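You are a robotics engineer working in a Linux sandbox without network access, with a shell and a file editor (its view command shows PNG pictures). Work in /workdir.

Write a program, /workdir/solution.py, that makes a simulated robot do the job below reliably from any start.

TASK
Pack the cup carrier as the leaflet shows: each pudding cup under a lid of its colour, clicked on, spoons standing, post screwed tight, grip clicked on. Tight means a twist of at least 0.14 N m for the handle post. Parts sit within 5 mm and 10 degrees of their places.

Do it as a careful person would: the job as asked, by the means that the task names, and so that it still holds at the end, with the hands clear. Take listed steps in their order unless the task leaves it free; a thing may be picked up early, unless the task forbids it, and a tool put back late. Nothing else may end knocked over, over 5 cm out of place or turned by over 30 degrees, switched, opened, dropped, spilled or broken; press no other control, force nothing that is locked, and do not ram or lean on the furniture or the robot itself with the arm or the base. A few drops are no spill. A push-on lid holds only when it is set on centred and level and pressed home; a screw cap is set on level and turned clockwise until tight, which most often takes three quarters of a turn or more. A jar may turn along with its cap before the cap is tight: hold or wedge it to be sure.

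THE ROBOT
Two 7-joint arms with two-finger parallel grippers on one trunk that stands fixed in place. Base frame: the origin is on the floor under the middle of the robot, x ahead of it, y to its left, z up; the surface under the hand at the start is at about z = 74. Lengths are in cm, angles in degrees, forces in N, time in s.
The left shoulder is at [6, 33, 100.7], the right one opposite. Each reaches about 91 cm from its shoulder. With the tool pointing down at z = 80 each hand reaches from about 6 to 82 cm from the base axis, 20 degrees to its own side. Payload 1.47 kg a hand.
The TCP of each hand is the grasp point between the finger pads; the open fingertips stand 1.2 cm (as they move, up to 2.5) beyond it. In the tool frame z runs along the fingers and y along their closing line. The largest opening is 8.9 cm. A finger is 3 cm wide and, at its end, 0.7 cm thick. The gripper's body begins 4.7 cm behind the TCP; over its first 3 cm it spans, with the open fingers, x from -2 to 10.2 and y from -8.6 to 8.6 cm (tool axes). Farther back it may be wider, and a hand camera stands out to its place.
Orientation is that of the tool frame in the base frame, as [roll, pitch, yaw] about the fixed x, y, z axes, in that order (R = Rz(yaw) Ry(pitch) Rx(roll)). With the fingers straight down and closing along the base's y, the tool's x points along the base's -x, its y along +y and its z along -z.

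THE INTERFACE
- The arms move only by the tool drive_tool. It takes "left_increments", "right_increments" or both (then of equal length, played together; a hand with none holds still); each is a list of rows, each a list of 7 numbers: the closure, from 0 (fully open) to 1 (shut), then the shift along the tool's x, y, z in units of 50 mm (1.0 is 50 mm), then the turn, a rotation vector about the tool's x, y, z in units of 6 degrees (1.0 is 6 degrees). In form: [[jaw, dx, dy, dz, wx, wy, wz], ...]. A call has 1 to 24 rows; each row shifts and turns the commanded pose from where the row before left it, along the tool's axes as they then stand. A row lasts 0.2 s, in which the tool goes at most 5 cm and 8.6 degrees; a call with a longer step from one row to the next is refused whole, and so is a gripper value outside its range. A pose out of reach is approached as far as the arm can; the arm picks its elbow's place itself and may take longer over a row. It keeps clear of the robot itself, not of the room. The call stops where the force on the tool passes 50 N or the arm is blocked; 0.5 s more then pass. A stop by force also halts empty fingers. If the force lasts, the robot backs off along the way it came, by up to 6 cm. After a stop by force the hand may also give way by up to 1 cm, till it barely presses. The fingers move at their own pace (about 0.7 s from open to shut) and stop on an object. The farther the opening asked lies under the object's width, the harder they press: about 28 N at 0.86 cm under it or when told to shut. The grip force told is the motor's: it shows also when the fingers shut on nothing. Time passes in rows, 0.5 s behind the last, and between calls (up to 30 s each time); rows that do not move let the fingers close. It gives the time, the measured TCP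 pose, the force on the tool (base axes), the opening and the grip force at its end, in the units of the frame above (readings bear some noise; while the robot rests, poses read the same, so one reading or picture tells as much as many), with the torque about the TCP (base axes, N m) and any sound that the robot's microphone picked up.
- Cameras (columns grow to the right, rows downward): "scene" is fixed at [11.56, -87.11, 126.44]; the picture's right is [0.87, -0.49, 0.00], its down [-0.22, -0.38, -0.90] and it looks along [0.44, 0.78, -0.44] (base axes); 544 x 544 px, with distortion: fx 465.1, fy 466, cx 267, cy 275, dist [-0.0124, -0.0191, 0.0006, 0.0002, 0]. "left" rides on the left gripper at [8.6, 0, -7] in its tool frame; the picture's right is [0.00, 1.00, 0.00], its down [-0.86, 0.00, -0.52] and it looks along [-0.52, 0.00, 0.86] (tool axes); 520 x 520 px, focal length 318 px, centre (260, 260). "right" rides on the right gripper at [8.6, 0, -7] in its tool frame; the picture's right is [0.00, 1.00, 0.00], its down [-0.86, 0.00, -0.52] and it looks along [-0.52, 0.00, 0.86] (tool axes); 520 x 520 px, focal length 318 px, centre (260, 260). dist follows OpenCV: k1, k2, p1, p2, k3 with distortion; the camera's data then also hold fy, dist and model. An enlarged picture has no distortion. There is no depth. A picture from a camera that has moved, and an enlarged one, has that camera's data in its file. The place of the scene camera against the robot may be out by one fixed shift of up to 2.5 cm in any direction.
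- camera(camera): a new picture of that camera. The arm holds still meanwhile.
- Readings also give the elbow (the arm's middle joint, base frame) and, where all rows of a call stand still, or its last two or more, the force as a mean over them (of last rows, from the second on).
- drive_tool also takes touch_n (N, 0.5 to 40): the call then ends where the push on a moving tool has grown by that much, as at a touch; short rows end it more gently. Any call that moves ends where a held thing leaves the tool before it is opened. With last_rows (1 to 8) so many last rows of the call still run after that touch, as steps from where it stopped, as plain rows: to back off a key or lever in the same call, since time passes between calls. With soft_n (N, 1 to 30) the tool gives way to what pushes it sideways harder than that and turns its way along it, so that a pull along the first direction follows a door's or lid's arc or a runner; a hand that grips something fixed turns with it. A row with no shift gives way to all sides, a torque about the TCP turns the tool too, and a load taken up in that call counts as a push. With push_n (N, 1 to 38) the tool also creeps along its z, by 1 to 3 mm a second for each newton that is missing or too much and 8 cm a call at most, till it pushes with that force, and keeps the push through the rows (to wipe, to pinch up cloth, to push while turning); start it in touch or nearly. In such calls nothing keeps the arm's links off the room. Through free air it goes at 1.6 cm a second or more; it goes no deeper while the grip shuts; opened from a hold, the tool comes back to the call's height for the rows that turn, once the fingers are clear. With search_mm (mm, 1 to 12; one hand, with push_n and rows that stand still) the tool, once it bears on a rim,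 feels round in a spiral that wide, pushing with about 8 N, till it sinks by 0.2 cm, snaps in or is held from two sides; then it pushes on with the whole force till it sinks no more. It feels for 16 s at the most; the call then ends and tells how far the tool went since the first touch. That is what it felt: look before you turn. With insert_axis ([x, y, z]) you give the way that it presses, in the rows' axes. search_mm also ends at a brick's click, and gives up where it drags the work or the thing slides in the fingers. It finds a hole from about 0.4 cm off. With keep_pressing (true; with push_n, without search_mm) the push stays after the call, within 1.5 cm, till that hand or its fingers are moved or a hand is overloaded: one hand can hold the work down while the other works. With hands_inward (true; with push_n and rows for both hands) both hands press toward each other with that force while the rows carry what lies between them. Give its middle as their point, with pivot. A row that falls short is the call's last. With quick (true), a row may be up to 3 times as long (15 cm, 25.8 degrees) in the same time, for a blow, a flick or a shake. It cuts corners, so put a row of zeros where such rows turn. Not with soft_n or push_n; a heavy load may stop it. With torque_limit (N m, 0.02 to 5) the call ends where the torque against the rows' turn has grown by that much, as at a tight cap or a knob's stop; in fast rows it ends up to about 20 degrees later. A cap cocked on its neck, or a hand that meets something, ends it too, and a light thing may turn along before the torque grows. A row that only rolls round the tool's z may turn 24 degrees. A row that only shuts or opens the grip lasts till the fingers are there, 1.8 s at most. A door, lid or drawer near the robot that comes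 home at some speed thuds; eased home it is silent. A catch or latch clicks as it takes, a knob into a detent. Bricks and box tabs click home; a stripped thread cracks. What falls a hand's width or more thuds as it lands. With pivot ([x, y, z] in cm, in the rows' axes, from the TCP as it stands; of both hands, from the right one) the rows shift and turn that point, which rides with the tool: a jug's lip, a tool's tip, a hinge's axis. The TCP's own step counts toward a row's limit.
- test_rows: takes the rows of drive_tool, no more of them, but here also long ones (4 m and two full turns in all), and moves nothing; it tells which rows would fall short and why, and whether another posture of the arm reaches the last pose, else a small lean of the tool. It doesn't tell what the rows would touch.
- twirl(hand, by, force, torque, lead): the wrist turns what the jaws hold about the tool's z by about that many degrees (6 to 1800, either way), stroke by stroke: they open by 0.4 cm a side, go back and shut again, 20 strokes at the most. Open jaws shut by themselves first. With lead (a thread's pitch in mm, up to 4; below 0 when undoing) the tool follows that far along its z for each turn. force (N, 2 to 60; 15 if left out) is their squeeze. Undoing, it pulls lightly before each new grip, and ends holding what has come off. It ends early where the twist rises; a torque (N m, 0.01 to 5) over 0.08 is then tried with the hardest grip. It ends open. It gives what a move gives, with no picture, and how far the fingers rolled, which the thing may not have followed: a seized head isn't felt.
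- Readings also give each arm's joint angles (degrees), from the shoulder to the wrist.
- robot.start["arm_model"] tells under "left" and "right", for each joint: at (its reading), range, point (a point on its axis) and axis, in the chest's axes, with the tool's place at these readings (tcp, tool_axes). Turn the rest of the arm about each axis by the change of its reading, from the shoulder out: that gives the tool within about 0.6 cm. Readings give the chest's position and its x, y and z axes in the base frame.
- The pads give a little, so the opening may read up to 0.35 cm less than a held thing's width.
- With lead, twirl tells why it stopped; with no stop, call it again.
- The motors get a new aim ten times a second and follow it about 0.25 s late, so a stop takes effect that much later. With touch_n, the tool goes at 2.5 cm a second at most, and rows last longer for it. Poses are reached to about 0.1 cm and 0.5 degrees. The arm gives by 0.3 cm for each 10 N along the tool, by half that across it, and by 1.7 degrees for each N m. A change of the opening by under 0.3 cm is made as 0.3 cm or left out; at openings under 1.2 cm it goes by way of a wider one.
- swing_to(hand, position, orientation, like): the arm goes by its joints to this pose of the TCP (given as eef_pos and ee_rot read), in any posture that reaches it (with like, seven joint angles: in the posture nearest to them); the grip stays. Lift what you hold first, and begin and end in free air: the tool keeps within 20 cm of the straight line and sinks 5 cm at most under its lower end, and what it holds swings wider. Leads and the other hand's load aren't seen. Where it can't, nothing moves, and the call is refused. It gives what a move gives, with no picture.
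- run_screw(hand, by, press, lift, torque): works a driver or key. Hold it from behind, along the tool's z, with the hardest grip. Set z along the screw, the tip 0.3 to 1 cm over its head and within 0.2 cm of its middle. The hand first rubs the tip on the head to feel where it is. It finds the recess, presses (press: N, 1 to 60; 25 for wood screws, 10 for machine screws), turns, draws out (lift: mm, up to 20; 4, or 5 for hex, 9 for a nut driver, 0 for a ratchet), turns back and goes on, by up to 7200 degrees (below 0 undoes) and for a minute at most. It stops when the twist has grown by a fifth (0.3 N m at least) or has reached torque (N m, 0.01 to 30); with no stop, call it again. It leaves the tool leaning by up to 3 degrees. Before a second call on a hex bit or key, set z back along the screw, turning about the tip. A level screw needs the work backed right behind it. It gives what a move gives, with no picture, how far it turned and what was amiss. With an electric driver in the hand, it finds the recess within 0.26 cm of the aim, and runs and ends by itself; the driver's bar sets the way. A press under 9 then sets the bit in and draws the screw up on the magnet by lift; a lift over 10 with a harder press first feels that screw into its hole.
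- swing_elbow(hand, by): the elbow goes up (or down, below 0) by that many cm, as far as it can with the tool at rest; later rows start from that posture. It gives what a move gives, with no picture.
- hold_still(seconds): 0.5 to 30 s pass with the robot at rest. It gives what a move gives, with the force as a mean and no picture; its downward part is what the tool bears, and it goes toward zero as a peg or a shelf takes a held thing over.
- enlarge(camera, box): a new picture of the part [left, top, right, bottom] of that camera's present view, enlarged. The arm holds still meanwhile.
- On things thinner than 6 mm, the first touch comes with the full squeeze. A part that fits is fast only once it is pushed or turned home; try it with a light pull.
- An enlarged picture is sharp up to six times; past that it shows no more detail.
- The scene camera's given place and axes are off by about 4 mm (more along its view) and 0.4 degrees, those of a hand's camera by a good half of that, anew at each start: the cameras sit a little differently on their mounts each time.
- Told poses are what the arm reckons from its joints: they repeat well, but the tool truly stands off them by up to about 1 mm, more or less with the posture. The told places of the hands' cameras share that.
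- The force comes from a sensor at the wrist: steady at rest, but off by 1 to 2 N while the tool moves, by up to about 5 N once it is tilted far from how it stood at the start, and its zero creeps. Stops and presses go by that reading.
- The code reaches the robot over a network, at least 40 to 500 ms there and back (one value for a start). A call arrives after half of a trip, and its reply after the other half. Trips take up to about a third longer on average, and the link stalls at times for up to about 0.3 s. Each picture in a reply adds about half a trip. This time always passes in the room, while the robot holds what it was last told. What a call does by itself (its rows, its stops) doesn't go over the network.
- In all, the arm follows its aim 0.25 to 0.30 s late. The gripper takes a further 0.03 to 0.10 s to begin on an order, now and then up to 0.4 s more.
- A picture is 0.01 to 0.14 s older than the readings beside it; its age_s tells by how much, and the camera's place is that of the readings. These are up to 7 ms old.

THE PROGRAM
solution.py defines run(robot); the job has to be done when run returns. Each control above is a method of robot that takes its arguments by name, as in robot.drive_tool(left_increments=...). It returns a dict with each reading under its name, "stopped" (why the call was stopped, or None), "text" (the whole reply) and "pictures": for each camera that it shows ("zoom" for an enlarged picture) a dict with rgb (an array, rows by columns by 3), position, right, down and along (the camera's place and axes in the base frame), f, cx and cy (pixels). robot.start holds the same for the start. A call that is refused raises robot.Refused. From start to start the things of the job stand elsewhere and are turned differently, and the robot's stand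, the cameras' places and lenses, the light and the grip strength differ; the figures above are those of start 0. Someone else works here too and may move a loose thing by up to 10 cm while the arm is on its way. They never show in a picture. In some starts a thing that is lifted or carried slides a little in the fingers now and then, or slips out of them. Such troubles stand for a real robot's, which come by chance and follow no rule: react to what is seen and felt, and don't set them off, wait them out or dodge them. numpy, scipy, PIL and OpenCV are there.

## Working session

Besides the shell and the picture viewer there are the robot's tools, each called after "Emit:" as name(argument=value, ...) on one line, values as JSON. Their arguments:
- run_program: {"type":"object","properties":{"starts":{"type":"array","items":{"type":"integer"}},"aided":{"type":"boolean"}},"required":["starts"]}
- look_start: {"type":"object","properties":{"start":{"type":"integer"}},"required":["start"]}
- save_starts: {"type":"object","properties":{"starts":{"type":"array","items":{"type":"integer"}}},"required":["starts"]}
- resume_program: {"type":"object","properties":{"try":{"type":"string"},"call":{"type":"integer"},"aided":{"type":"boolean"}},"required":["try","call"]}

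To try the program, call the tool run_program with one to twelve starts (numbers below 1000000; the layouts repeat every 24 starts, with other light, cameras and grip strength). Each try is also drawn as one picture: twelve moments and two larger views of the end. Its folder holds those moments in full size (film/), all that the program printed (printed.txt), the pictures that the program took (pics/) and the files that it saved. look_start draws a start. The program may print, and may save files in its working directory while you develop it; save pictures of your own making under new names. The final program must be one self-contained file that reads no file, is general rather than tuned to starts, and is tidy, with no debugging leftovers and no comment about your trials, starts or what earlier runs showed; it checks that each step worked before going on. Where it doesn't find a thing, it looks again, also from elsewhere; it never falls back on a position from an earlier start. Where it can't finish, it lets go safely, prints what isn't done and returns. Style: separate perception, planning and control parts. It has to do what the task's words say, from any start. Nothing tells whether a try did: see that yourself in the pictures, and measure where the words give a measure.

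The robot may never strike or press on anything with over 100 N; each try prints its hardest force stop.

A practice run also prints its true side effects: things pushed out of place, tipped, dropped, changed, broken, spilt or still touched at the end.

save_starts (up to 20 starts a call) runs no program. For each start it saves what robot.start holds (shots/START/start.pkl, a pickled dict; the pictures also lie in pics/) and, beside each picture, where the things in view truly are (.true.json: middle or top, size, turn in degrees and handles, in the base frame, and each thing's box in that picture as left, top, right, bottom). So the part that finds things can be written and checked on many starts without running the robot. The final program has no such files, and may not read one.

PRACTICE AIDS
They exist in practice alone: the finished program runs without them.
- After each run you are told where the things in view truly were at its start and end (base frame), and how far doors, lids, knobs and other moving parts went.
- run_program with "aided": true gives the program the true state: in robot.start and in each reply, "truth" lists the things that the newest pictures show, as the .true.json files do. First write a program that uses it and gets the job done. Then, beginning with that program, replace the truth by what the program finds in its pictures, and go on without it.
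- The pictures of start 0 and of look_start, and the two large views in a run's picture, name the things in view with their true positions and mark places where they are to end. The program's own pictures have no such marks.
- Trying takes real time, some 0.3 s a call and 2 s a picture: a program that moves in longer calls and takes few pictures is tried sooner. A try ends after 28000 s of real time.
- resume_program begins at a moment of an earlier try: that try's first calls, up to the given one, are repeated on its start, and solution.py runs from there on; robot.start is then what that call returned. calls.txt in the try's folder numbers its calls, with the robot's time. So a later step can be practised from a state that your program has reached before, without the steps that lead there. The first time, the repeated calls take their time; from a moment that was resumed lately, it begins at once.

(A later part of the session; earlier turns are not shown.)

```bash
cd /workdir/dev/src; cat 00_head* 10_geometry* 20_robot_model* 30_shapes* 31_things*
```

```text
"""Packs the cup carrier as its leaflet shows: cups, lids, spoons, handle post, grip."""

import itertools
import math
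from collections import namedtuple
from functools import cached_property, lru_cache

import cv2
import numpy as np
from scipy.ndimage import gaussian_filter, gaussian_filter1d, maximum_filter
from scipy.optimize import least_squares
from scipy.spatial import ConvexHull, cKDTree
from scipy.spatial.transform import Rotation
# ======================================================================================
# Geometry (centimetres and degrees, in the robot's base frame unless said otherwise)
# ======================================================================================

X, Y, Z = np.eye(3)
POINTING_DOWN = np.diag([1.0, -1.0, -1.0])  # fingers down, hand camera on the far side


def unit(v):
    return v / max(math.sqrt(v @ v), 1e-9)


def flat(v):
    return np.array([v[0], v[1], 0.0])


def wrap(angle):
    return (angle + 180.0) % 360.0 - 180.0


def bearing(v):
    return math.degrees(math.atan2(v[1], v[0]))


def toward(angle):
    return np.array([math.cos(math.radians(angle)), math.sin(math.radians(angle)), 0.0])


def cross(a, b):
    return np.array([a[1] * b[2] - a[2] * b[1], a[2] * b[0] - a[0] * b[2], a[0] * b[1] - a[1] * b[0]])


def angle_between(a, b):
    return math.degrees(math.acos(min(1.0, max(-1.0, unit(a) @ unit(b)))))


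def turn(vector):
    """Rotation matrix of a rotation vector."""
    return cv2.Rodrigues(np.radians(np.asarray(vector, float)))[0]


def turn_of(matrix):
    """Rotation vector of a rotation matrix."""
    return Rotation.from_matrix(matrix).as_rotvec(degrees=True)


def swing(a, b):
    """Rotation vector of the shortest turn from direction a to direction b."""
    axis = cross(a, b)
    if np.linalg.norm(axis) < 1e-9:
        axis = cross(a, X if abs(a[0]) < 0.9 else Y)
    return unit(axis) * angle_between(a, b)


class Pose:
    """A rigid transform; calling it maps points."""

    def __init__(self, p=(0.0, 0.0, 0.0), R=None):
        self.p = np.array(p, float)
        self.R = np.eye(3) if R is None else R

    def __matmul__(self, other):
        return Pose(self(other.p), self.R @ other.R)

    def __call__(self, points):
        return np.asarray(points, float) @ self.R.T + self.p

    def inverse(self):
        return Pose(-self.R.T @ self.p, self.R.T)

    def moved(self, shift):
        return Pose(self.p + shift, self.R)

    def turned(self, vector, pivot=None):
        pivot, R = self.p if pivot is None else pivot, turn(vector)
        return Pose(pivot + R @ (self.p - pivot), R @ self.R)

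    def apart(self, other):
        """The distance and the angle between two poses."""
        cosine = (np.sum(self.R * other.R) - 1) / 2
        return np.linalg.norm(self.p - other.p), math.degrees(math.acos(min(1.0, max(-1.0, cosine))))

    @property
    def axis(self):
        return self.R[:, 2]

    @property
    def tilt(self):
        return angle_between(self.axis, Z)

    @property
    def yaw(self):
        return bearing(turn(swing(self.axis, Z)) @ self.R[:, 0])


def upright(p, yaw=0.0):
    return Pose(p, turn(yaw * Z))


def tool_pose(p, heading, lean=(0.0, 0.0, 0.0)):
    """Tool pose from its heading (the side its camera is on) and its lean off the vertical."""
    return Pose(p, turn(heading * Z) @ turn(lean) @ POINTING_DOWN)


def heading_and_lean(tool):
    lean = swing(-Z, tool.axis)
    heading = bearing(turn(-lean) @ tool.R[:, 0])
    return heading, turn(-heading * Z) @ lean


def box_distance(points, low, high):
    """Signed distance of each point to the nearest of some axis-aligned boxes."""
    over = np.abs(points[:, None] - (low + high) / 2) - (high - low) / 2
    return (np.linalg.norm(np.maximum(over, 0), axis=2) + np.minimum(over.max(2), 0)).min(1)
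# ======================================================================================
# Model of the robot
# ======================================================================================

MAX_OPENING = 8.89
WRIST_ROLL_LIMIT = 155.0
LEAST_SLACK = 0.8  # of the arm's full stretch


def fingertip(opening):
    """How far the fingertips stand beyond the TCP; the fingers swing on a linkage."""
    return math.sqrt(5.5 ** 2 - (opening / 2 - 0.9) ** 2) - 2.98


@lru_cache(maxsize=None)
def hand_boxes(opening):
    """The hand as (low, high) corners of boxes in the tool frame; the first four are the finger ends."""
    half, tip = opening / 2, fingertip(opening)
    boxes = []
    for width, thick, back, front in ((1.5, 0.75, 1.3, 0.0), (1.5, 1.2, 3.2, 1.3), (1.7, 2.4, 4.8, 3.2),
                                      (1.7, 4.2, 9.0, 4.8)):
        boxes.append(((-width, half, tip - back), (width, half + thick, tip - front)))
        boxes.append(((-width, -half - thick, tip - back), (width, -half, tip - front)))
    boxes += [((-2.6, -5.4, -9.0), (2.6, 5.4, -4.7)), ((-3.9, -5.4, -14.0), (3.9, 5.4, -9.0)),
              ((-5.0, -5.0, -30.0), (5.0, 5.0, -14.0)), ((-5.8, -2.0, -12.0), (-2.5, 2.0, -6.6)),
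              ((3.0, -2.2, -13.0), (11.2, 2.2, -5.9))]
    boxes = np.array(boxes)
    return boxes[:, 0], boxes[:, 1]


def box_corners(low, high):
    picks = np.array(list(itertools.product((0, 1), repeat=3)))
    return low[:, None] + picks * (high - low)[:, None]


Posture = namedtuple("Posture", "slack roll bend elbow wrist")


class Arm:
    """Reach of one arm with its elbow up."""

    def __init__(self, side, start):
        model = start["arm_model"][side]
        points, axes = np.array(model["point"]), np.array(model["axis"])
        tcp, tool_z = np.array(model["tcp"]), np.array(model["tool_axes"])[2]
        self.sign = 1 if side == "left" else -1
        self.shoulder = points[1] + np.array(start["chest position"])
        self.upper = np.linalg.norm(points[3] - points[1])
        self.fore = np.linalg.norm(points[4] - points[3])
        self.crank = math.radians(min(angle_between(s * axes[4], points[4] - points[3]) for s in (1, -1)))
        self.length = (tcp - points[5]) @ tool_z
        self.offset = np.linalg.norm(tcp - points[5] - self.length * tool_z)
        self.roll_sign = -np.sign(axes[6] @ tool_z)

    def azimuth(self, tool):
        return bearing(tool.p - self.length * tool.axis - self.shoulder)

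    def posture(self, tool):
        """Spare reach, roll and bend of the wrist, and the places of elbow and wrist for a tool pose."""
        z = tool.axis
        flange = tool.p - self.length * z
        outward = across = unit(cross(z, cross(Z, flange - self.shoulder)))
        for _ in range(4):
            wrist = flange - self.offset * across
            span = wrist - self.shoulder
            distance, ahead = np.linalg.norm(span), unit(flat(span))
            cosine = (self.fore ** 2 + distance ** 2 - self.upper ** 2) / (2 * self.fore * distance)
            slope = math.asin(span[2] / distance) - math.acos(min(1.0, max(-1.0, cosine)))
            forearm = ahead * math.cos(slope - self.crank) + Z * math.sin(slope - self.crank)
            aside = forearm - z * (forearm @ z)
            sign = 1.0 if aside @ outward >= 0 else -1.0
            across = unit(sign * aside + 0.15 * outward)
        roll = math.degrees(math.atan2(-cross(across, tool.R[:, 0]) @ z, across @ tool.R[:, 0]))
        elbow = wrist - self.fore * (ahead * math.cos(slope) + Z * math.sin(slope))
        return Posture(self.upper + self.fore - distance, roll, sign * angle_between(forearm, z), elbow, wrist)

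    def strain(self, tool):
        """How awkward a tool pose is for the arm; infinite if it is out of reach."""
        slack, roll, bend, _, wrist = self.posture(tool)
        if not (LEAST_SLACK - 0.1 <= slack <= 40 and abs(roll) <= WRIST_ROLL_LIMIT and -60 < bend < 140
                and math.hypot(*wrist[:2]) > 26 and tool.p[1] * self.sign > -28):
            return math.inf
        return 0.25 * max(0.0, 3 - slack) + 0.6 * (roll / WRIST_ROLL_LIMIT) ** 4 + 0.03 * max(0.0, 25 - abs(bend))

    def pulled_in(self, tool):
        """The tool pose, drawn toward the shoulder as far as it takes to be within reach."""
        for _ in range(4):
            short = LEAST_SLACK - self.posture(tool).slack
            if short <= 0.02:
                break
            tool = tool.moved(-1.1 * short * toward(self.azimuth(tool)))
        return tool

    def unwound_heading(self, tool, roll=None):
        """The tool's heading, with as many full turns as the wrist's roll stands for."""
        roll = self.posture(tool).roll if roll is None else roll
        near = self.azimuth(tool) + roll
        return near + wrap(heading_and_lean(tool)[0] - near)

    def sweep(self, a, b, step=1.5, roll=None):
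        """Poses on the straight way from a to b; the wrist rolls the way round that its joint allows."""
        heading_a, heading_b = self.unwound_heading(a, roll), self.unwound_heading(b)
        if a.apart(b)[1] < 20:
            heading_b = heading_a + wrap(heading_b - heading_a)
        lean_a, lean_b = heading_and_lean(a)[1], heading_and_lean(b)[1]
        turning = abs(heading_b - heading_a) + np.linalg.norm(lean_b - lean_a)
        count = max(1, math.ceil(max(np.linalg.norm(b.p - a.p) / step, turning / 4.0)))
        return [tool_pose(a.p + t * (b.p - a.p), heading_a + t * (heading_b - heading_a),
                          lean_a + t * (lean_b - lean_a)) for t in np.arange(1, count + 1) / count]
# ======================================================================================
# Models of the things (origin in the middle of the foot, z up, the front toward -x)
# ======================================================================================


def lathe(*profile, at=(0.0, 0.0), sides=32):
    """Corners of a convex solid of revolution from its (radius, height) profile."""
    angles = np.linspace(0, 2 * np.pi, sides, endpoint=False)
    return np.concatenate([np.stack([at[0] + r * np.cos(angles), at[1] + r * np.sin(angles),
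                                     np.full(sides, float(z))], 1) for r, z in profile])


def block(low, high, rounding=0.0):
    """Corners of a box, with rounded edges if asked."""
    corners = box_corners(np.array([low]) + rounding, np.array([high]) - rounding)[0]
    if not rounding:
        return corners
    arc = [unit(np.array(v, float)) for v in itertools.product((0, 1, 2), repeat=3) if max(v) == 2]
    sides = np.sign(corners - corners.mean(0))
    return (corners[:, None] + rounding * sides[:, None] * np.array(arc)).reshape(-1, 3)


def bowl(half_width, half_height, middle, lip, back):
    """Corners of a spoon's bowl, hollow toward -x."""
    rings = lathe(*[(math.cos(a), math.sin(a)) for a in np.linspace(0, 1.4, 5)], sides=24)
    return np.stack([lip + (back - lip) * rings[:, 2], half_width * rings[:, 0],
                     middle + half_height * rings[:, 1]], 1)


class Shape:
    """A thing as a stack of convex solids, the lowest first."""

    def __init__(self, *solids):
        self.solids = solids
        self.corners = np.concatenate(solids)
        self.height = self.corners[:, 2].max()
        self.middle = np.array([0.0, 0.0, self.height / 2])
        self.radius = np.linalg.norm(self.corners - self.middle, axis=1).max()

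    @cached_property
    def surface(self):
        """Points all over the surface, about half a centimetre apart (more on large things)."""
        points, spacing = [], max(0.45, self.radius / 25)
        for solid in self.solids:
            for a, b, c in solid[ConvexHull(solid).simplices]:
                count = math.ceil(max(map(np.linalg.norm, (a - b, b - c, c - a))) / spacing)
                u, v = np.array([(i, j) for i in range(count + 1) for j in range(count + 1 - i)]).T / count
                points.append(a + u[:, None] * (b - a) + v[:, None] * (c - a))
        points = np.concatenate([self.corners] + points)
        return points[np.unique(np.round(points / spacing), axis=0, return_index=True)[1]]

    def lowest(self, pose):
        return pose(self.corners)[:, 2].min()


BOARD_THICKNESS = 1.6
PLATE_TOP, RING_TOP, SOCKET_TOP, STUD_TOP = 0.8, 2.8, 3.2, 2.4
PLATE_HALF = np.array([8.77, 13.47])
RINGS = [(x, y) for x in (4.5, -4.5) for y in (8.0, 0.0, -8.0)]
SOCKETS = [(7.29, -4.0), (0.0, -12.2), (-7.29, -4.0), (7.29, 4.0), (-7.29, 4.0), (0.0, 12.2)]
CARRIER = Shape(block((*-PLATE_HALF, 0), (*PLATE_HALF, PLATE_TOP)),
                *[lathe((2.7, PLATE_TOP), (2.7, RING_TOP), at=at) for at in RINGS],
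                *[lathe((0.85, PLATE_TOP), (0.85, SOCKET_TOP), at=at, sides=12) for at in SOCKETS],
                lathe((0.3, PLATE_TOP), (0.3, STUD_TOP), sides=8))
CUP = Shape(lathe((1.99, 0), (2.45, 4.85)), lathe((2.56, 4.85), (2.56, 5.02)))
LID = Shape(lathe((2.77, 0), (2.77, 1.08)), lathe((2.3, 1.08), (2.02, 1.58)))
SPOON = Shape(lathe((0.4, 0), (0.4, 8.1), sides=12), bowl(1.1, 1.6, 9.5, -0.15, 0.3))
POST = Shape(lathe((0.9, 0), (0.9, 7.7)), lathe((1.29, 7.7), (1.29, 9.65)), lathe((0.6, 9.65), (0.6, 11.62)))
GRIP = Shape(lathe((1.22, 0), (1.22, 1.4)), block((-1.25, -3.8, 1.4), (1.25, 3.8, 3.03), 0.45))
HOLDER = Shape(lathe((0.85, 0), (0.85, 2.4), sides=12))  # where a spoon or the post stands at first
LEAFLET = Shape(block((0.0, -21.0, 0.0), (0.5, 21.0, 29.7)))
LEAFLET_LEAN, LEAFLET_FOOT = 29.5, 0.5
LEAFLET_DISCS = [(0.0, y, z) for z in (7.9, 4.85) for y in (-12.4, -15.1, -17.8)]  # in the order of RINGS

LABEL_HALF_WIDTH = 62.0  # degrees round a cup

# How the fingers may take a part: across which width, at which height and from which sides, and the
# bites: how far that point lies behind the fingertips and off the pads' middle, and what that costs.
Pinch = namedtuple("Pinch", "width height sides bites")
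ANY_TURN = tuple(range(0, 360, 15))
LOW_BITES = [(depth, offset, 2.5 * (0.7 - depth) + 0.4 * abs(offset))
             for depth in (0.7, 0.55, 0.4) for offset in (0.0, 0.8, -0.8)]
TIP_BITES = [(0.22, 0.0, 1.5), (0.1, 1.1, 2.0), (0.1, -1.1, 2.0)]

# A kind of part: its shape, how it may rest besides standing, the turns that leave it the same,
# how deep it enters its seat, and its pinches.
Kind = namedtuple("Kind", "name shape rests turns entry pinches")
CUPS = Kind("cup", CUP, [turn(84 * Y), turn(180 * Y)], (0,), RING_TOP - PLATE_TOP,
            [Pinch(5.1, 4.93, ANY_TURN, [(2.2, 0.0, 0.0), (1.4, 0.0, 0.3), (1.2, 0.6, 0.5), (1.2, -0.6, 0.5)])])
LIDS = Kind("lid", LID, [turn(22 * Y), turn(180 * Y)], ANY_TURN, 0.6, [Pinch(5.55, 0.9, ANY_TURN, LOW_BITES)])
SPOONS = Kind("spoon", SPOON, [turn(90 * Y), turn(90 * Y) @ turn(180 * Z)], (0,), SOCKET_TOP - PLATE_TOP,
              [Pinch(0.8, 7.7, (90, 270), [(0.7, 0.0, 0.0)]), Pinch(2.2, 9.5, (0, 180), [(0.9, 0.0, 0.6)]),
               Pinch(0.8, 6.0, (0, 180), TIP_BITES)])
POSTS = Kind("post", POST, [turn(87 * Y)], ANY_TURN, STUD_TOP - PLATE_TOP,
             [Pinch(2.55, 8.7, ANY_TURN, [(1.7, 0.0, 0.0), (1.0, 0.0, 0.3), (0.7, 0.8, 0.6), (0.7, -0.8, 0.6)])])
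GRIPS = Kind("grip", GRIP, [turn(90 * Y), turn(180 * Y)], (0, 180), 1.5,
             [Pinch(2.5, 2.2, (90, 270), [(1.0, 0.0, 0.0), (0.7, 0.0, 0.3)]),
              Pinch(7.6, 2.2, (0, 180), [(1.0, 0.0, 0.8), (0.7, 0.0, 1.0), (0.6, 0.8, 1.2), (0.6, -0.8, 1.2)])])
STEPS = (CUPS, LIDS, SPOONS, POSTS, GRIPS)
FLAVOURS = ("pink", "yellow", "brown")
KINDS_OF_COLOUR = {**{colour: (CUPS, LIDS) for colour in FLAVOURS}, "teal": (SPOONS,)}
LID_ON_CUP, GRIP_ON_POST = 4.42, 10.11  # heights of their feet once they are clicked on
```

```bash
cd /workdir/dev/src; cat 40_views* 41_models*
```

```text
# ======================================================================================
# Perception: pictures, outlines and pose fitting
# ======================================================================================

# Mixes of red, green and blue in which a thing stands out from the grey around it.
TINTS = {"pink": (1.0, -0.9, -0.1), "yellow": (0.55, 0.45, -1.0), "brown": (1.0, -0.45, -0.55),
         "teal": (-1.0, 0.6, 0.4), "white": (0.2, 0.2, 0.2)}


class Camera:
    """A hand's camera, and what is learnt about how it really sits on its mount."""

    SPREAD = (0.22, 0.22, 0.4, 0.3, 0.3, 0.3)

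    def __init__(self, picture, tool):
        self.picture, self.tool = picture, tool
        self.correction = Pose()
        self.mount = tool.inverse() @ View(picture, self, tool, MAX_OPENING).pose

    def set_error(self, error):
        self.correction = Pose(error[:3], turn(error[3:]))

    def aimed(self, point, heading, lean, distance, dip=0.0):
        """The tool pose from which the camera sees a point; dip tells how far under the picture's middle."""
        tool = tool_pose((0, 0, 0), heading, lean * Y)
        return tool.moved(point - (tool @ self.mount)(distance * unit(Z + dip * Y)))

    def field(self, opening, shape, held):
        """A test of which points of the tool frame would show beside the hand and the thing it holds."""
        view = View(self.picture, self, self.tool, opening)
        view.hide(shape, self.tool @ held)
        return lambda points: view.shows(view.project(self.tool(points)))


class View:
    """One picture of a hand's camera."""

    def __init__(self, picture, camera, tool, opening):
        axes = np.stack([picture["right"], picture["down"], picture["along"]], 1)
        self.told = Pose(picture["position"], Rotation.from_matrix(axes).as_matrix())
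        self.camera, self.tool, self.opening = camera, tool, opening
        self.f, self.centre = picture["f"], np.array([picture["cx"], picture["cy"]]) - 0.5
        self.raw = np.asarray(picture["rgb"])
        self.size = np.array(self.raw.shape[1::-1])
        self.channels = {}

    @property
    def pose(self):
        return self.told @ self.camera.correction

    def project(self, points):
        local = self.pose.inverse()(points)
        return self.centre + self.f * local[..., :2] / np.maximum(local[..., 2:], 0.5)

    def on_level(self, pixel, height):
        """Where the ray through a pixel meets a level plane."""
        pose = self.pose
        ray = pose.R @ np.append((np.asarray(pixel) - self.centre) / self.f, 1.0)
        return pose.p + ray * (height - pose.p[2]) / min(ray[2], -0.05)

    def paint(self, image, corners, value):
        hull = cv2.convexHull(np.round(self.project(corners) * 8).astype(np.int32))
        cv2.fillConvexPoly(image, hull, value, shift=3)

    def silhouette(self, shape, pose):
        image = np.zeros(self.raw.shape[:2], np.uint8)
        for solid in shape.solids:
            self.paint(image, pose(solid), 1)
        return image > 0

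    @cached_property
    def free(self):
        """Pixels that are neither on the picture's border nor behind the hand itself."""
        image = np.ones(self.raw.shape[:2], np.uint8)
        for corners in box_corners(*hand_boxes(self.opening))[:9]:
            self.paint(image, self.tool(corners), 0)
        return cv2.erode(image, np.ones((5, 5)), borderValue=0) > 0

    def hide(self, shape, pose):
        self.free &= cv2.dilate(self.silhouette(shape, pose).astype(np.uint8), np.ones((9, 9))) == 0

    def shows(self, pixels):
        u, v = np.moveaxis(np.clip(np.round(pixels), 0, self.size - 1).astype(int), -1, 0)
        return self.free[v, u]

    @cached_property
    def rgb(self):
        """The picture with the colour cast of its greys taken out and their brightness set to 100."""
        pixels = self.raw[self.free][::7].astype(np.float32) + 2
        light = pixels.mean(1)
        pixels = pixels[(light > np.percentile(light, 15)) & (light <= np.percentile(light, 75))]
        cast = np.median(pixels / pixels.mean(1, keepdims=True), axis=0)
        return (self.raw + np.float32(2)) / cast * np.float32(100 / np.median(pixels))

    def channel(self, tint):
        """A one-channel picture in which things of this colour are bright."""
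        if tint not in self.channels:
            self.channels[tint] = self.rgb @ np.float32(TINTS[tint])
        return self.channels[tint]

    @cached_property
    def masks(self):
        """For each colour of part, the pixels that have it."""
        red, green, blue = np.moveaxis(cv2.GaussianBlur(self.rgb, (0, 0), 0.8), 2, 0)
        light = (red + green + blue) / 3
        a, b = (red - green) / light, ((red + green) / 2 - blue) / light
        hue, depth = np.degrees(np.arctan2(b, a)), np.hypot(a, b)
        masks = {"pink": (hue > -10) & (hue <= 31) & (depth > 0.17) & (light > 45),
                 "brown": (hue > 31) & (hue <= 55) & (depth > 0.28) & (light < 125),
                 "yellow": (hue > 58) & (hue <= 112) & (depth > 0.29),
                 "teal": (np.abs(wrap(hue - 199)) < 20) & (depth > 0.25)}
        return {colour: mask & self.free for colour, mask in masks.items()}

    def sample(self, image, pixels):
        pixels = pixels.astype(np.float32)
        return cv2.remap(image, pixels[..., 0], pixels[..., 1], cv2.INTER_LINEAR, borderMode=cv2.BORDER_REPLICATE)

    def depth(self, things):
        """For each pixel, roughly how far off the nearest of these (shape, pose) pairs is."""
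        eye = self.pose.p
        solids = [pose(solid) for shape, pose in things for solid in shape.solids]
        solids = [(np.linalg.norm(s.mean(0) - eye), s) for s in solids
                  if ((s - eye) @ self.pose.axis).min() > 1 and np.ptp(s, axis=0).max() < 15]
        image = np.full(self.raw.shape[:2], 1e3, np.float32)
        for distance, solid in sorted(solids, key=lambda pair: -pair[0]):
            self.paint(image, solid, float(distance))
        return cv2.erode(image, np.ones((5, 5)))


def outline(shape, pose, view, inner=False, spacing=3.0):
    """Points on a shape's outline, in its own frame, and the outline's normals in the picture."""
    points, normals, hulls = [], [], []
    for solid in shape.solids:
        pixels = view.project(pose(solid))
        loop = cv2.convexHull(pixels.astype(np.float32), returnPoints=False)[:, 0]
        ahead = np.roll(loop, -1)
        sides = pixels[ahead] - pixels[loop]
        lengths = np.linalg.norm(sides, axis=1) + 1e-9
        ends = np.cumsum(lengths)
        count = int(np.clip(ends[-1] / spacing, 8, 360 / spacing))
        along = (np.arange(count) + 0.5) * ends[-1] / count
        side = np.searchsorted(ends, along)
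        rest = ((ends[side] - along) / lengths[side])[:, None]
        outward = sides[:, ::-1] * (1, -1) / lengths[:, None]
        points.append(solid[loop[side]] * rest + solid[ahead[side]] * (1 - rest))
        normals.append(outward[side])
        hulls.append((outward, (outward * pixels[loop]).sum(1)))
    eye = pose.inverse()(view.pose.p)[2]
    nearness = [-abs(solid[:, 2].mean() - eye) for solid in shape.solids]
    for i, own in enumerate(points):
        pixels, shown = view.project(pose(own)), np.ones(len(own), bool)
        for j, (outward, offsets) in enumerate(hulls):
            if j != i and (not inner or nearness[j] > nearness[i]):
                shown &= (pixels @ outward.T - offsets).max(1) > (0.7 if nearness[j] > nearness[i] else 0.0)
        points[i], normals[i] = own[shown], normals[i][shown]
    return np.concatenate(points), np.concatenate(normals)


def find_edges(view, tint, pixels, normals, reach):
    """Offset along each normal to the clearest edge within reach, and that edge's contrast."""
    steps = np.arange(-reach - 2.5, reach + 2.6, 0.5)
    line = pixels[:, None] + steps[:, None] * normals[:, None]
    across = normals[:, None, ::-1] * (1, -1)

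    def slope(name):
        profile = sum(view.sample(view.channel(name), line + k * across) for k in (-1, 0, 1)) / 3
        return -2 * gaussian_filter1d(profile, 1.6, axis=1, order=1)

    contrast = np.abs(slope("white")) if tint is None else slope(tint)
    if tint not in (None, "white"):
        contrast = np.where(contrast > 0, np.hypot(contrast, np.minimum(np.abs(slope("white")), 2 * contrast)), 0)
    weighted = np.where(np.abs(steps) <= reach, contrast * np.exp(-0.7 * (steps / reach) ** 2), -np.inf)
    weighted[:, 1:-1][(contrast[:, 1:-1] < contrast[:, :-2]) | (contrast[:, 1:-1] < contrast[:, 2:])] = -np.inf
    best, rows = weighted.argmax(1).clip(1, len(steps) - 2), np.arange(len(pixels))
    before, peak, after = (contrast[rows, best + k] for k in (-1, 0, 1))
    shift = np.clip((after - before) / (2 * np.maximum(2 * peak - before - after, 1e-6)), -0.5, 0.5)
    return steps[best] + 0.5 * shift, np.where(np.isfinite(weighted[rows, best]), peak, 0.0)


class Model:
    """How a thing looks: its shape, its colour if it has one, and how deep it stands in a holder."""

    def __init__(self, shape, tint, sunk=-1.0):
        self.shape, self.tint, self.sunk = shape, tint, sunk

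    def edges(self, pose, view):
        points, normals = outline(self.shape, pose, view, inner=self.tint is None)
        return points[points[:, 2] > self.sunk], normals[points[:, 2] > self.sunk]


class Evidence:
    """Some views of a thing, less whatever known things hide in them."""

    def __init__(self, model, views, others=()):
        self.model = model
        self.views, self.others, self.depths = views, others, {}

    def visible(self, view, points):
        """Which of these points a view shows."""
        pixels = view.project(points)
        shown = view.shows(pixels)
        if self.others and shown.any():
            if view not in self.depths:
                self.depths[view] = view.depth(self.others)
            u, v = np.round(pixels[shown]).astype(int).T
            shown[shown] = self.depths[view][v, u] > np.linalg.norm(points[shown] - view.pose.p, axis=1)
        return shown

    def colour_share(self, pose):
        """How much of the thing's place in the views has its colour."""
        points = self.model.shape.surface
        points = pose(points[points[:, 2] > self.model.sunk] * (0.8, 0.8, 1.0))
        hits = [view.masks[self.model.tint][tuple(np.round(view.project(points[self.visible(view, points)]))
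                                                  .astype(int).T[::-1])] for view in self.views]
        return np.concatenate(hits + [[False]]).mean()

    def measure(self, pose, reach):
        """For each view: the visible outline points, their normals, and the edges found near them."""
        for view in self.views:
            middle = view.pose.inverse()(pose(self.model.shape.middle))
            if middle[2] < 4 or np.abs(middle[:2]).max() - self.model.shape.radius > 0.85 * middle[2]:
                continue
            points, normals = self.model.edges(pose, view)
            points = pose(points)
            pixels, shown = view.project(points), self.visible(view, points)
            if shown.sum() >= 6:
                offsets, contrast = find_edges(view, self.model.tint, pixels[shown], normals[shown], reach)
                yield view, points[shown], normals[shown], offsets, contrast

    def match(self, pose, tolerance=1.2):
        """The share of the visible outline that lies on an edge, and the number of points seen."""
        hits = [(np.abs(offsets) < tolerance) & (contrast > 1.5)
                for *_, offsets, contrast in self.measure(pose, 3.0)]
        hits = np.concatenate(hits) if hits else np.zeros(0)
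        return (hits.mean() if len(hits) else 0.0), len(hits)

    def score(self, pose, tolerance=1.5, enough=30):
        """How well the views bear a pose out, from 0 to 1."""
        share, count = self.match(pose, tolerance)
        share *= min(1.0, count / enough)
        return share * min(1.0, self.colour_share(pose) / 0.5) if self.model.tint else share

    def fit(self, guess, spread, reaches=(10, 6, 4, 2.5, 2), axes=np.eye(3), pivot=None):
        """The pose near a guess that puts the outline on the edges.

        The spread tells how far the guess may be off: three shifts along the axes, three turns about them.
        """
        pivot = guess(self.model.shape.middle) if pivot is None else pivot
        firmness, state, pose = np.maximum(spread, 1e-4) ** -2.0, np.zeros(6), guess
        for reach in reaches:
            rows, gaps, weights = [], [], []
            for view, points, normals, offsets, contrast in self.measure(pose, reach):
                local = view.pose.inverse()(points)
                slant = (normals * local[:, :2]).sum(1) / local[:, 2]
                push = np.column_stack([normals, -slant]) * view.f / local[:, 2:] @ view.pose.R.T @ axes
                lever = (points - pivot) @ axes - state[:3]
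                rows.append(np.hstack([push, np.radians(np.cross(lever, push))]))
                gaps.append(offsets)
                weights.append(np.clip(contrast / 4 - 0.25, 0, 1) * min(0.4, 24 / len(offsets)))
            if not rows:
                break
            rows, gaps, weights = np.vstack(rows), np.concatenate(gaps), np.concatenate(weights)
            step = np.zeros(6)
            for scale in np.geomspace(reach, max(reach / 5, 0.5), 5):
                trust = weights / (1 + ((gaps - rows @ step) / scale) ** 2) / max(1.0, reach / 2.5) ** 2
                step = np.linalg.solve(rows.T * trust @ rows + np.diag(firmness),
                                       rows.T @ (trust * gaps) - firmness * state)
            state += step
            pose = guess.turned(axes @ state[3:], pivot).moved(axes @ state[:3])
        return pose


class DrawnModel(Model):
    """A thing known by fixed edges: points on them, and directions from their bright to their dark side."""

    def __init__(self, shape, lines):
        super().__init__(shape, "white")
        self.points, self.tangents, self.darker = (np.concatenate(column) for column in zip(*lines))

    def edges(self, pose, view):
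        pixels = view.project(pose(self.points))
        normals = (view.project(pose(self.points + 0.01 * self.tangents)) - pixels)[:, ::-1] * (1, -1)
        side = ((view.project(pose(self.points + 0.01 * self.darker)) - pixels) * normals).sum(1)
        return self.points, normals * (np.sign(side) / (np.linalg.norm(normals, axis=1) + 1e-9))[:, None]


def circle_line(at, height, radius, count, bright_inside):
    outward = lathe((1.0, 0.0), sides=count)
    return np.array([*at, height]) + radius * outward, np.cross(Z, outward), outward * (1 if bright_inside else -1)


def straight_line(a, b, darker, count):
    return np.linspace(a, b, count), np.tile(unit(np.subtract(b, a)), (count, 1)), np.tile(darker, (count, 1))


def carrier_model():
    lines = [circle_line(at, RING_TOP, radius, 28, outer)
             for at in RINGS for radius, outer in ((2.69, True), (2.29, False))]
    lines += [circle_line(at, SOCKET_TOP - depth, radius, 12, outer)
              for at in SOCKETS for radius, depth, outer in ((0.85, 0.0, True), (0.47, 0.15, False))]
    corner = np.append(PLATE_HALF, PLATE_TOP - 0.1)
    for s in (1, -1):
        lines.append(straight_line(corner * (s, -0.9, 1), corner * (s, 0.9, 1), s * X, 20))
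        lines.append(straight_line(corner * (-0.9, s, 1), corner * (0.9, s, 1), s * Y, 14))
    return DrawnModel(CARRIER, lines)


def scan(model, views, turns, low, high, height, step, count=4, points_used=140):
    """The poses on a level grid at which a model's outline best follows the edges in some views."""
    xs, ys = np.arange(low[0], high[0], step), np.arange(low[1], high[1], step)
    votes, seen = np.zeros((2, len(turns), len(xs), len(ys)))
    tile = max(1, round(9.0 / step))
    for view in views:
        blur = max(0.8, 0.45 * step * view.f / (view.pose.p[2] - height))
        image = cv2.GaussianBlur(np.log(view.channel("white")), (0, 0), blur)
        slope = np.stack([cv2.Sobel(image, -1, 1, 0), cv2.Sobel(image, -1, 0, 1)], 2) * blur / 8
        slope /= np.linalg.norm(slope, axis=2, keepdims=True) + 0.02
        field = np.dstack([slope, np.ones_like(image)]) * view.free[..., None]
        for (k, R), i, j in itertools.product(enumerate(turns), range(0, len(xs), tile), range(0, len(ys), tile)):
            cell = k, slice(i, i + tile), slice(j, j + tile)
            places = np.stack(np.meshgrid(xs[cell[1]], ys[cell[2]], [height], indexing="ij"), -1)[:, :, 0]
            middle = Pose(places.mean((0, 1)), R)
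            if np.abs(view.project(middle.p) - view.centre).max() > view.size[0]:
                continue
            points, normals = model.edges(middle, view)
            keep = slice(None, None, 1 + len(points) // points_used)
            found = view.sample(field, view.project(places.reshape(-1, 1, 3) + points[keep] @ R.T))
            agreement = -(found[..., :2] * normals[keep]).sum(2)
            if model.tint is None:
                agreement = np.abs(agreement) - np.abs((found[..., 1::-1] * (1, -1) * normals[keep]).sum(2))
            votes[cell] += agreement.mean(1).reshape(places.shape[:2])
            seen[cell] += found[..., 2].mean(1).reshape(places.shape[:2])
    score = votes / (seen + 0.7)
    peaks = np.argwhere(score >= maximum_filter(score, (3, 7, 7)))
    peaks = sorted(peaks, key=lambda peak: -score[tuple(peak)])[:count]
    return [Pose((xs[i], ys[j], height), turns[k]) for k, i, j in peaks]


CARRIER_MODEL = carrier_model()


def calibrate(views, carrier):
    """Learns the cameras' mounts from views of the carrier at its known height; gives the carrier's pose."""
    marks, sightings = CARRIER_MODEL.points[::5], []
    for view in views:
        evidence = Evidence(CARRIER_MODEL, [view])
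        pose = evidence.fit(carrier, (1, 1, 1, 1, 1, 2), (14, 12, 9, 6, 4, 3, 2, 2))
        share, count = evidence.match(pose)
        if share > 0.55 and count > 200:
            pixels = view.project(pose(marks))
            sightings.append((view, marks[view.shows(pixels)], pixels[view.shows(pixels)]))
    cameras = list(dict.fromkeys(view.camera for view, *_ in sightings))

    def apply(state):
        for camera, error in zip(cameras, state[3:].reshape(-1, 6)):
            camera.set_error(error)
        return carrier.turned(state[2] * Z).moved(flat(state))

    def misfit(state):
        pose = apply(state)
        gaps = [(view.project(pose(shown)) - pixels).ravel() * 0.3 for view, shown, pixels in sightings]
        return np.concatenate(gaps + [state[:3] * 0.1] + list(state[3:].reshape(-1, 6) / Camera.SPREAD))

    return apply(least_squares(misfit, np.zeros(3 + 6 * len(cameras))).x)
```

```bash
cd /workdir/dev/src; cat 50_scene*
```

```text
# ======================================================================================
# Perception: the scene
# ======================================================================================


class Part:
    """One of the things to be packed."""

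    def __init__(self, kind, colour, pose, standing):
        self.kind, self.shape, self.colour, self.pose = kind, kind.shape, colour, pose
        self.standing = standing  # upright on something level
        self.score = 0.0  # how well the last pictures bore this pose out
        self.seat = None
        self.label_votes, self.label_read = np.zeros(180), False

    def __str__(self):
        return f"{self.colour} {self.kind.name}" if self.colour in FLAVOURS else self.kind.name

    @property
    def middle(self):
        return self.pose(self.shape.middle)

    @property
    def model(self):
        sunk = self.standing and (self.kind is SPOONS or self.kind is CUPS and self.seat)
        return Model(self.shape, self.colour, self.kind.entry + 0.4 if sunk else -1.0)

    def spread(self, shift):
        """How far its pose may be off, along and about its own axes, if it may have shifted that much."""
        if self.standing:
            return shift, shift, 0.0, 0.0, 0.0, 10 * shift * (self.kind is GRIPS)
        return shift, shift, shift, 12 * shift, 12 * shift, 12 * shift * (self.kind in (SPOONS, GRIPS))


class Seat:
    """The place of one part in the carrier's frame, perhaps on top of another seat."""

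    def __init__(self, kind, at, colour=None, base=None, rise=0.0):
        self.kind, self.colour, self.base = kind, colour, base
        self.pose = upright((*at, PLATE_TOP + rise))
        self.part, self.tries = None, 0

    def __str__(self):
        return f"{self.colour + ' ' if self.colour else ''}{self.kind.name} at {self.pose.p[:2].tolist()}"

    def takes(self, part):
        return self.part is None and part.kind is self.kind and self.colour in (None, part.colour)


def seats_for(pattern):
    """All seats, given the colour for each ring."""
    cups = [Seat(CUPS, at, colour) for at, colour in zip(RINGS, pattern)]
    lids = [Seat(LIDS, at, cup.colour, cup, LID_ON_CUP) for at, cup in zip(RINGS, cups)]
    post = Seat(POSTS, (0, 0))
    return cups + lids + [Seat(SPOONS, at) for at in SOCKETS] + [post, Seat(GRIPS, (0, 0), None, post, GRIP_ON_POST)]


class Scene:
    """All that is known of the table."""

    def __init__(self, carrier):
        self.carrier = self.board = carrier
        self.board_low, self.board_high = np.append(-PLATE_HALF, -BOARD_THICKNESS), np.append(PLATE_HALF, 0.0)
        self.leaflet = None
        self.holders, self.rack = [], []
        self.parts, self.seats = [], []

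    @property
    def board_level(self):
        return self.board.p[2]

    @property
    def table_level(self):
        return self.board.p[2] - BOARD_THICKNESS

    def move_carrier(self, pose):
        change, self.carrier = pose @ self.carrier.inverse(), pose
        for part in self.parts:
            if part.seat:
                part.pose = change @ part.pose

    def seat_pose(self, seat):
        pose = self.carrier @ seat.pose
        if seat.base and seat.base.part:
            return pose.moved(flat(seat.base.part.pose.p - pose.p))
        return pose

    def fill(self, seat, part):
        seat.part, part.seat = part, seat

    def unseat(self, part):
        if part.seat:
            part.seat.part = part.seat = None

    def forget(self, part):
        self.unseat(part)
        self.parts.remove(part)

    def loose(self, kind):
        return [part for part in self.parts if part.kind is kind and not part.seat]

    def lacks(self, kind, colour=None):
        """Whether there are fewer such parts than seats for them."""
        return (sum(part.kind is kind and colour in (None, part.colour) for part in self.parts)
                < sum(seat.kind is kind and colour in (None, seat.colour) for seat in self.seats))

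    def is_complete(self):
        return not any(self.lacks(seat.kind, seat.colour) for seat in self.seats)

    def things(self, *but):
        """Every known thing but these parts, as (shape, pose)."""
        things = [(CARRIER, self.carrier)] + [(HOLDER, pose) for pose in self.holders]
        things += [(LEAFLET, self.leaflet)] if self.leaflet else []
        return things + [(part.shape, part.pose) for part in self.parts if part not in but]

    def is_blocked(self, pose, part):
        """Whether a loose part is in the way of a part in this pose."""
        trial = Part(part.kind, part.colour, pose, True)
        return any(contact(trial, other) > 0 for other in self.parts if other is not part and not other.seat)

    def inside_board(self, point):
        """How far inside the board's outline a point lies."""
        local = self.board.inverse()(point)
        return min((local - self.board_low)[:2].min(), (self.board_high - local)[:2].min())

    def is_on_table(self, point):
        """Whether a part could lie there: on the board, just before it, or beside or behind it."""
        return self.inside_board(point) > -22 and self.board.inverse()(point)[0] > self.board_low[0] - 4

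    def floor(self, point):
        """The height at which a part would stand there, or None where it would tip off the board."""
        if (np.abs(self.carrier.inverse()(point)[:2]) < PLATE_HALF).all():
            return self.board_level + PLATE_TOP
        inside = self.inside_board(point)
        return self.board_level if inside > -0.3 else self.table_level if inside < -1.9 else None


def find_carrier(views, level, others=()):
    """The carrier's pose from views straight down, or None."""
    spots = np.array([view.on_level(view.centre, level) for view in views])
    evidence, found = Evidence(CARRIER_MODEL, views, others), []
    for guess in scan(CARRIER_MODEL, views, [turn(yaw * Z) for yaw in range(-28, 29, 4)],
                      spots.min(0) - 16, spots.max(0) + 16, level, 0.6, 2):
        pose = evidence.fit(guess, (1, 1, 1.5, 0, 0, 3), (5, 4, 3, 2))
        share, count = evidence.match(pose, 2.0)
        if share > 0.5 and count > 250:
            found.append((share, pose))
    return max(found, key=lambda pair: pair[0])[1] if found else None


def track_carrier(scene, views, held=None):
    """The carrier's pose as these views show it, or None if it is not about where it was."""
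    evidence = Evidence(CARRIER_MODEL, views, scene.things(held)[1:])
    pose = evidence.fit(scene.carrier, (0.3, 0.3, 0.05, 0, 0, 1.0), (8, 5, 3, 2, 2))
    share, count = evidence.match(pose, 1.5)
    return pose if share > 0.45 and count > 50 else None


def find_board(scene, views):
    """Sets the board's extent: on each side, the first long straight edge outside the carrier."""
    for axis, side in itertools.product((0, 1), (1, -1)):
        offsets = np.arange(PLATE_HALF[axis] + 1.5, (26.0, 56.0)[axis], 0.08)
        grid = np.zeros((len(offsets), 120, 3))
        grid[..., axis] = side * offsets[:, None]
        grid[..., 1 - axis] = np.linspace(-1, 1, 120) * (30.0, 12.0)[axis]
        slopes, counts = np.zeros((2, len(offsets), 120))
        for view in views:
            pixels = view.project(scene.board(grid))
            light = np.log(view.sample(view.channel("white"), pixels))
            slopes += np.abs(gaussian_filter1d(light, 1.5, axis=0, order=1)) * view.shows(pixels)
            counts += view.shows(pixels)
        strength = np.percentile(slopes / np.maximum(counts, 1), 35, axis=1)
        strength /= np.median(strength[strength > 0])
        least = max(2.8, (0.05, 0.5)[axis] * strength.max())
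        peaks = (strength >= maximum_filter(strength, 13)) & (strength >= min(least, strength.max()))
        (scene.board_high if side > 0 else scene.board_low)[axis] = side * offsets[peaks.argmax()]


def find_leaflet(scene, views):
    """The leaflet's pose, or None."""
    half = LEAFLET.corners[:, 1].max() * Y
    model = DrawnModel(LEAFLET, [straight_line(0.97 * half, -0.97 * half, -Z, 50),
                                 straight_line(half + Z, half + 12 * Z, Y, 30),
                                 straight_line(Z - half, 12 * Z - half, -Y, 30)])
    turns = [turn(yaw * Z) @ turn(LEAFLET_LEAN * Y) for yaw in range(-20, 21, 2)]
    evidence, centre = Evidence(model, views), scene.carrier.p
    poses = [evidence.fit(guess, (1.5, 1.5, 0.3, 0, 1.0, 3), (8, 5, 3, 2), pivot=guess.p)
             for guess in scan(model, views, turns, centre + (13, -22, 0), centre + (29, 22, 0),
                               scene.table_level + LEAFLET_FOOT, 0.8, 3)]
    best = max(poses, key=lambda pose: evidence.match(pose, 1.5)[0])
    return best if evidence.match(best, 1.5)[0] > 0.55 else None


def read_pattern(scene, views):
    """The colour for each ring as the leaflet's view from above shows it, or None."""
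    pattern, patch = [], lathe((0.3, 0), (0.55, 0), sides=12)[:, ::-1]
    for disc in LEAFLET_DISCS:
        votes = dict.fromkeys(FLAVOURS, 0)
        for view in views:
            pixels = view.project(scene.leaflet(disc + patch))
            if view.shows(pixels).all():
                red, green, blue = np.median(view.sample(view.rgb, pixels[None])[0], axis=0)
                hue = bearing((red - green, (red + green) / 2 - blue))
                if red > 1.2 * blue:
                    votes["pink" if hue < 33 else "brown" if hue < 57 else "yellow"] += 1
        pattern.append(max(votes, key=votes.get) if any(votes.values()) else None)
    return pattern if all(pattern) else None


def refine(part, evidence, shift, reaches):
    """Fits a part's pose to the views; gives how well they bear it out, from 0 to 1."""
    axes = upright(part.pose.p, part.pose.yaw).R if part.standing else part.pose.R
    part.pose = evidence.fit(part.pose, part.spread(shift), reaches, axes, part.pose.p if part.standing else None)
    part.score = evidence.score(part.pose)
    return part.score


def track(scene, part, views, held=None):
    """Fits the place of a part, at its known height, to close views; tells whether it is there."""
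    base = part.seat.base.part if part.seat and part.seat.base else None
    evidence = Evidence(part.model, views, scene.things(part, base, held))
    if part.kind is SPOONS and part.standing:
        evidence.others = ()
        return evidence.colour_share(part.pose) > 0.2
    spread = (0.3, 0.3, 0.0, 0.0, 0.0, 3.0 * (part.kind is GRIPS or not part.standing))
    part.pose = evidence.fit(part.pose, spread, (14, 10, 7, 5, 3, 2))
    part.score = evidence.score(part.pose)
    return part.score > 0.4


def locate_load(load, view):
    """The pose of a held part in the tool frame, as a picture of that hand shows it."""
    evidence, tool = Evidence(Model(load.part.shape, load.part.colour), [view]), view.tool
    guess, pads = tool @ load.pose, tool((0, 0, fingertip(load.grasp.width) - 1))
    firm = evidence.fit(guess, (0.2, 0.2, 0.02, 0.3, 0.3, 0.5), (10, 7, 5, 3, 2, 2), tool.R, pads)
    slid = [evidence.fit(guess.moved(-drop * Z), (0.25, 0.2, 0.5, 0.3, 5.0, 0.5), (18, 14, 10, 7, 5, 3, 2, 2),
                         tool.R, pads) for drop in (0.0, 0.7, 1.4)]
    scores = np.array([evidence.match(pose, 1.5)[0] for pose in [firm] + slid]) + (0.12, 0.0, 0.0, 0.0)
    return tool.inverse() @ ([firm] + slid)[scores.argmax()]


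def best_cover(shape, turns, places, views, masks):
    """Of all these turns and places of a shape's bulk, the pose that lies most on the masks, and by how much."""
    points, bulk = shape.surface[::max(1, len(shape.surface) // 60)], shape.surface.mean(0)
    cloud = (places[:, None, None] + (points - bulk) @ turns.transpose(0, 2, 1)).reshape(-1, len(points), 3)
    cover = seen = 0.0
    for view, mask in zip(views, masks):
        pixels = view.project(cloud)
        cover, seen = cover + view.sample(mask, pixels).mean(1), seen + view.shows(pixels).mean(1)
    score = cover / (seen + 0.2)
    place, R = divmod(score.argmax(), len(turns))
    return Pose(places[place] - turns[R] @ bulk, turns[R]), score.max()


def explain_blob(scene, colour, view, pixel, views):
    """The part that best accounts for a patch of colour, and how well; a standing one is tried first."""
    spot = view.on_level(pixel, scene.board_level + 3)
    views = [other for other in views if np.abs(other.project(spot) - other.centre).max() < 0.6 * other.size[0]]
    masks = [cv2.GaussianBlur(other.masks[colour].astype(np.float32), (0, 0), 1.5) for other in views]
    sight = Evidence(None, views, scene.things())
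    best = (0.0, None)
    for standing, kind in itertools.product((True, False), KINDS_OF_COLOUR[colour]):
        if not standing and best[0] > 0.9:
            break
        heights = scene.table_level + kind.shape.surface[:, 2].min() + np.arange(0.5, 11.0, 0.6)
        for rest in [np.eye(3)] + ([] if standing else kind.rests):
            yaws = [scene.board.yaw] if abs(rest[2, 2]) > 0.99 else range(0, 360, 12)
            guess, cover = best_cover(kind.shape, np.array([turn(yaw * Z) @ rest for yaw in yaws]),
                                      np.array([view.on_level(pixel, height) for height in heights]), views, masks)
            floor = scene.floor(guess.p)
            if cover < 0.25 or standing and floor is None:
                continue
            if standing:
                bulk = kind.shape.surface[:, 2].mean() + (1.8 if kind is SPOONS else 0.0)
                guess = Pose(view.on_level(pixel, floor + bulk) - bulk * Z, guess.R)
            part = Part(kind, colour, guess, standing)
            sight.model = part.model
            share = refine(part, sight, 1.0, (10, 8, 6, 4, 3, 2))
            share += 0.12 if standing else -0.1 * (part.pose.tilt > 120)
            possible = scene.floor(part.pose.p) == floor if standing else (
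                kind.shape.lowest(part.pose) > scene.table_level - 0.7)
            if possible and share > best[0]:
                best = (share, part)
    return best


def find_parts(scene, views, near=None):
    """Adds the coloured parts that these views show, anywhere or near a point, and that the scene doesn't hold."""
    known = [np.zeros(view.free.shape, bool) for view in views]

    def account_for(shape, pose):
        for image, view in zip(known, views):
            image |= cv2.dilate(view.silhouette(shape, pose).astype(np.uint8), np.ones((5, 5))) > 0

    for thing in scene.things()[1:]:
        account_for(*thing)
    for colour, kinds in KINDS_OF_COLOUR.items():
        tried = [~view.masks[colour] for view in views]
        while True:
            blobs = []
            for i, view in enumerate(views):
                _, labels, stats, centres = cv2.connectedComponentsWithStats((~tried[i] & ~known[i]).astype(np.uint8))
                for label in np.flatnonzero(stats[1:, cv2.CC_STAT_AREA] > 60) + 1:
                    spot = view.on_level(centres[label], scene.board_level + 2)
                    area = stats[label, cv2.CC_STAT_AREA] * ((view.pose.p[2] - spot[2]) / view.f) ** 2
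                    sought = scene.is_on_table(spot) if near is None else np.linalg.norm(spot - near) < 7
                    if (1.2 if colour == "teal" else 7.0) < area < 80 and sought:
                        off_centre = np.linalg.norm(centres[label] - view.centre) / view.f
                        blobs.append((off_centre - min(area, 15) / 15, i, labels == label, centres[label]))
            if not blobs:
                break
            _, i, blob, pixel = min(blobs, key=lambda item: item[0])
            tried[i] |= blob
            share, part = explain_blob(scene, colour, views[i], pixel, views)
            if share > 0.6 and not any(contact(part, other) > 0.15 for other in scene.parts):
                scene.parts.append(part)
                account_for(part.shape, part.pose)
                if part.kind is CUPS:
                    read_label(scene, part, views)


def contact(a, b):
    """The share of one part's surface that lies against another part."""
    if np.linalg.norm(a.middle - b.middle) > a.shape.radius + b.shape.radius:
        return 0.0
    return np.mean(cKDTree(a.pose(a.shape.surface)).query(b.pose(b.shape.surface))[0] < 0.45)


def sharp_spots(scene, views, count):
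    """Where on the table the views show most sharp edges that nothing known accounts for."""
    low, cell = scene.board.p[:2] + scene.board_low[:2] - (4, 16), 0.5
    size = np.ceil(((scene.board_high - scene.board_low)[:2] + (20, 32)) / cell).astype(int)
    grid = np.dstack([*(low[:, None, None] + cell * np.indices(size)), np.full(size, scene.board_level + 1)])
    edges, seen = np.zeros((2, *size))
    corners = box_corners(scene.board_low[None], scene.board_high[None])[0]
    for view in views:
        known = sum(view.silhouette(*thing) for thing in scene.things()).astype(np.uint8)
        for side in ([0, 1, 2, 3], [4, 5, 6, 7], [0, 1, 4, 5], [2, 3, 6, 7]):
            view.paint(known, scene.board(corners[side]), 1)
        light = np.log(view.channel("white") + 10)
        slopes = [np.hypot(*np.gradient(cv2.GaussianBlur(light, (0, 0), blur))) for blur in (1.0, 3.0)]
        sharp = np.clip(slopes[0] - 1.3 * slopes[1] - 0.005, 0, 0.04) * view.free
        sharp[cv2.dilate(known, np.ones((9, 9))) > 0] = 0
        pixels = view.project(grid)
        edges += view.sample(cv2.GaussianBlur(sharp, (0, 0), 2.0), pixels) * view.shows(pixels)
        seen += view.shows(pixels)
    heat = gaussian_filter(edges / (seen + 1), 2.0 / cell)
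    peaks = np.argwhere(heat >= maximum_filter(heat, 13))
    return [grid[tuple(peak)] for peak in sorted(peaks, key=lambda peak: -heat[tuple(peak)])[:count]]


def find_colourless(scene, kind, views, near=None):
    """The post or the grip, standing or else lying, found by its edges; or None."""
    model, found = Model(kind.shape, None), []
    for spot in sharp_spots(scene, views, 5) if near is None else [near]:
        close = sorted(views, key=lambda view: np.linalg.norm(view.project(spot) - view.centre + (0, 40)))[:5]
        evidence = Evidence(model, close, scene.things())
        for rest in [np.eye(3)] + kind.rests:
            standing = rest[2, 2] > 0.99
            yaws = range(0, 180 if abs(rest[2, 2]) > 0.99 else 360, 12)
            turns = [turn(yaw * Z) @ rest for yaw in ([0] if standing and kind is POSTS else yaws)]
            reach = 3.5 + (kind is POSTS) * 4
            for floor in {scene.floor(spot + shift) for shift in (2 * X, -2 * X, 2 * Y, -2 * Y)} - {None}:
                height = floor - kind.shape.lowest(Pose(R=rest))
                for guess in scan(model, close, turns, spot - reach, spot + reach, height, 0.4, 2, 90):
                    part = Part(kind, None, guess, standing)
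                    refine(part, evidence, 0.4, (4, 3, 2, 2))
                    part.score = evidence.score(part.pose, 1.0, 100) + 0.05 * standing
                    if not any(contact(part, other) > 0.15 for other in scene.parts):
                        found.append(part)
        if found and max(part.score for part in found) > 0.75:
            break
    best = max(found, key=lambda part: part.score, default=None)
    return best if best and best.score > 0.45 else None


def is_doubtful(scene, part):
    """Whether a part that was found from afar needs a closer look."""
    if part.kind is POSTS or part.kind is SPOONS and part.standing:
        return False
    return not part.standing or part.score < 0.75 or scene.inside_board(part.pose.p) < 1.0


def drop_missing(scene, views):
    """Takes from the scene the parts that these views show to be gone."""
    covered = [seat.base.part for seat in scene.seats if seat.base and seat.part]
    for part in [part for part in scene.parts if part not in covered]:
        evidence = Evidence(part.model, views, scene.things(part, *covered))
        if evidence.match(part.pose)[1] < 40:
            continue
        trial = Part(part.kind, part.colour, part.pose, part.standing)
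        trial.seat = part.seat
        there = refine(trial, evidence, 0.3, (5, 3, 2)) > (0.2 if part.kind is SPOONS else 0.35)
        if not there or np.linalg.norm(trial.middle - part.middle) > 0.6:
            scene.forget(part)


def update_parts(scene, views):
    drop_missing(scene, views)
    find_parts(scene, views)
    for kind in (POSTS, GRIPS):
        if scene.lacks(kind):
            scene.parts += filter(None, [find_colourless(scene, kind, views)])


def read_label(scene, cup, views):
    """Gathers where round a cup's wall its white label is; turns the cup's frame so that it is the front."""
    count, others = len(cup.label_votes), scene.things(cup)
    wall = cup.pose(lathe((2.24, 2.55), (2.28, 2.95), (2.32, 3.35), sides=count)).reshape(3, count, 3)
    outward = lathe((1.0, -0.1), sides=count) @ cup.pose.R.T
    for view in views:
        sight = view.pose.p - wall
        distance = np.linalg.norm(sight, axis=2)
        facing = (sight * outward).sum(2) / distance
        pixels = view.project(wall)
        shown = view.shows(pixels) & (facing > 0.12) & (view.sample(view.depth(others), pixels) > distance)
        if shown.any():
            tint = view.sample(view.channel(cup.colour), pixels) / view.sample(view.rgb, pixels).mean(2)
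            pale = np.clip((0.3 - tint) / 0.15, -1, 1)
            cup.label_votes += (pale * shown * (facing - 0.1) * (20 / distance) ** 3).mean(0)
    half = round(LABEL_HALF_WIDTH * count / 360)
    scores = sum(np.roll(cup.label_votes, k) for k in range(-half, half + 1))
    shift = int(gaussian_filter1d(scores, 2.0, mode="wrap").argmax()) - count // 2
    cup.pose = cup.pose @ upright((0, 0, 0), shift * 360 / count)
    cup.label_votes = np.roll(cup.label_votes, -shift)
    for view in views:
        eye = cup.pose.inverse()(view.pose.p) - 3 * Z
        edge_on = abs(abs(bearing(-eye)) - LABEL_HALF_WIDTH) < 32
        cup.label_read |= bool(edge_on and angle_between(eye, Z) > 23 and np.linalg.norm(eye) < 30)
```

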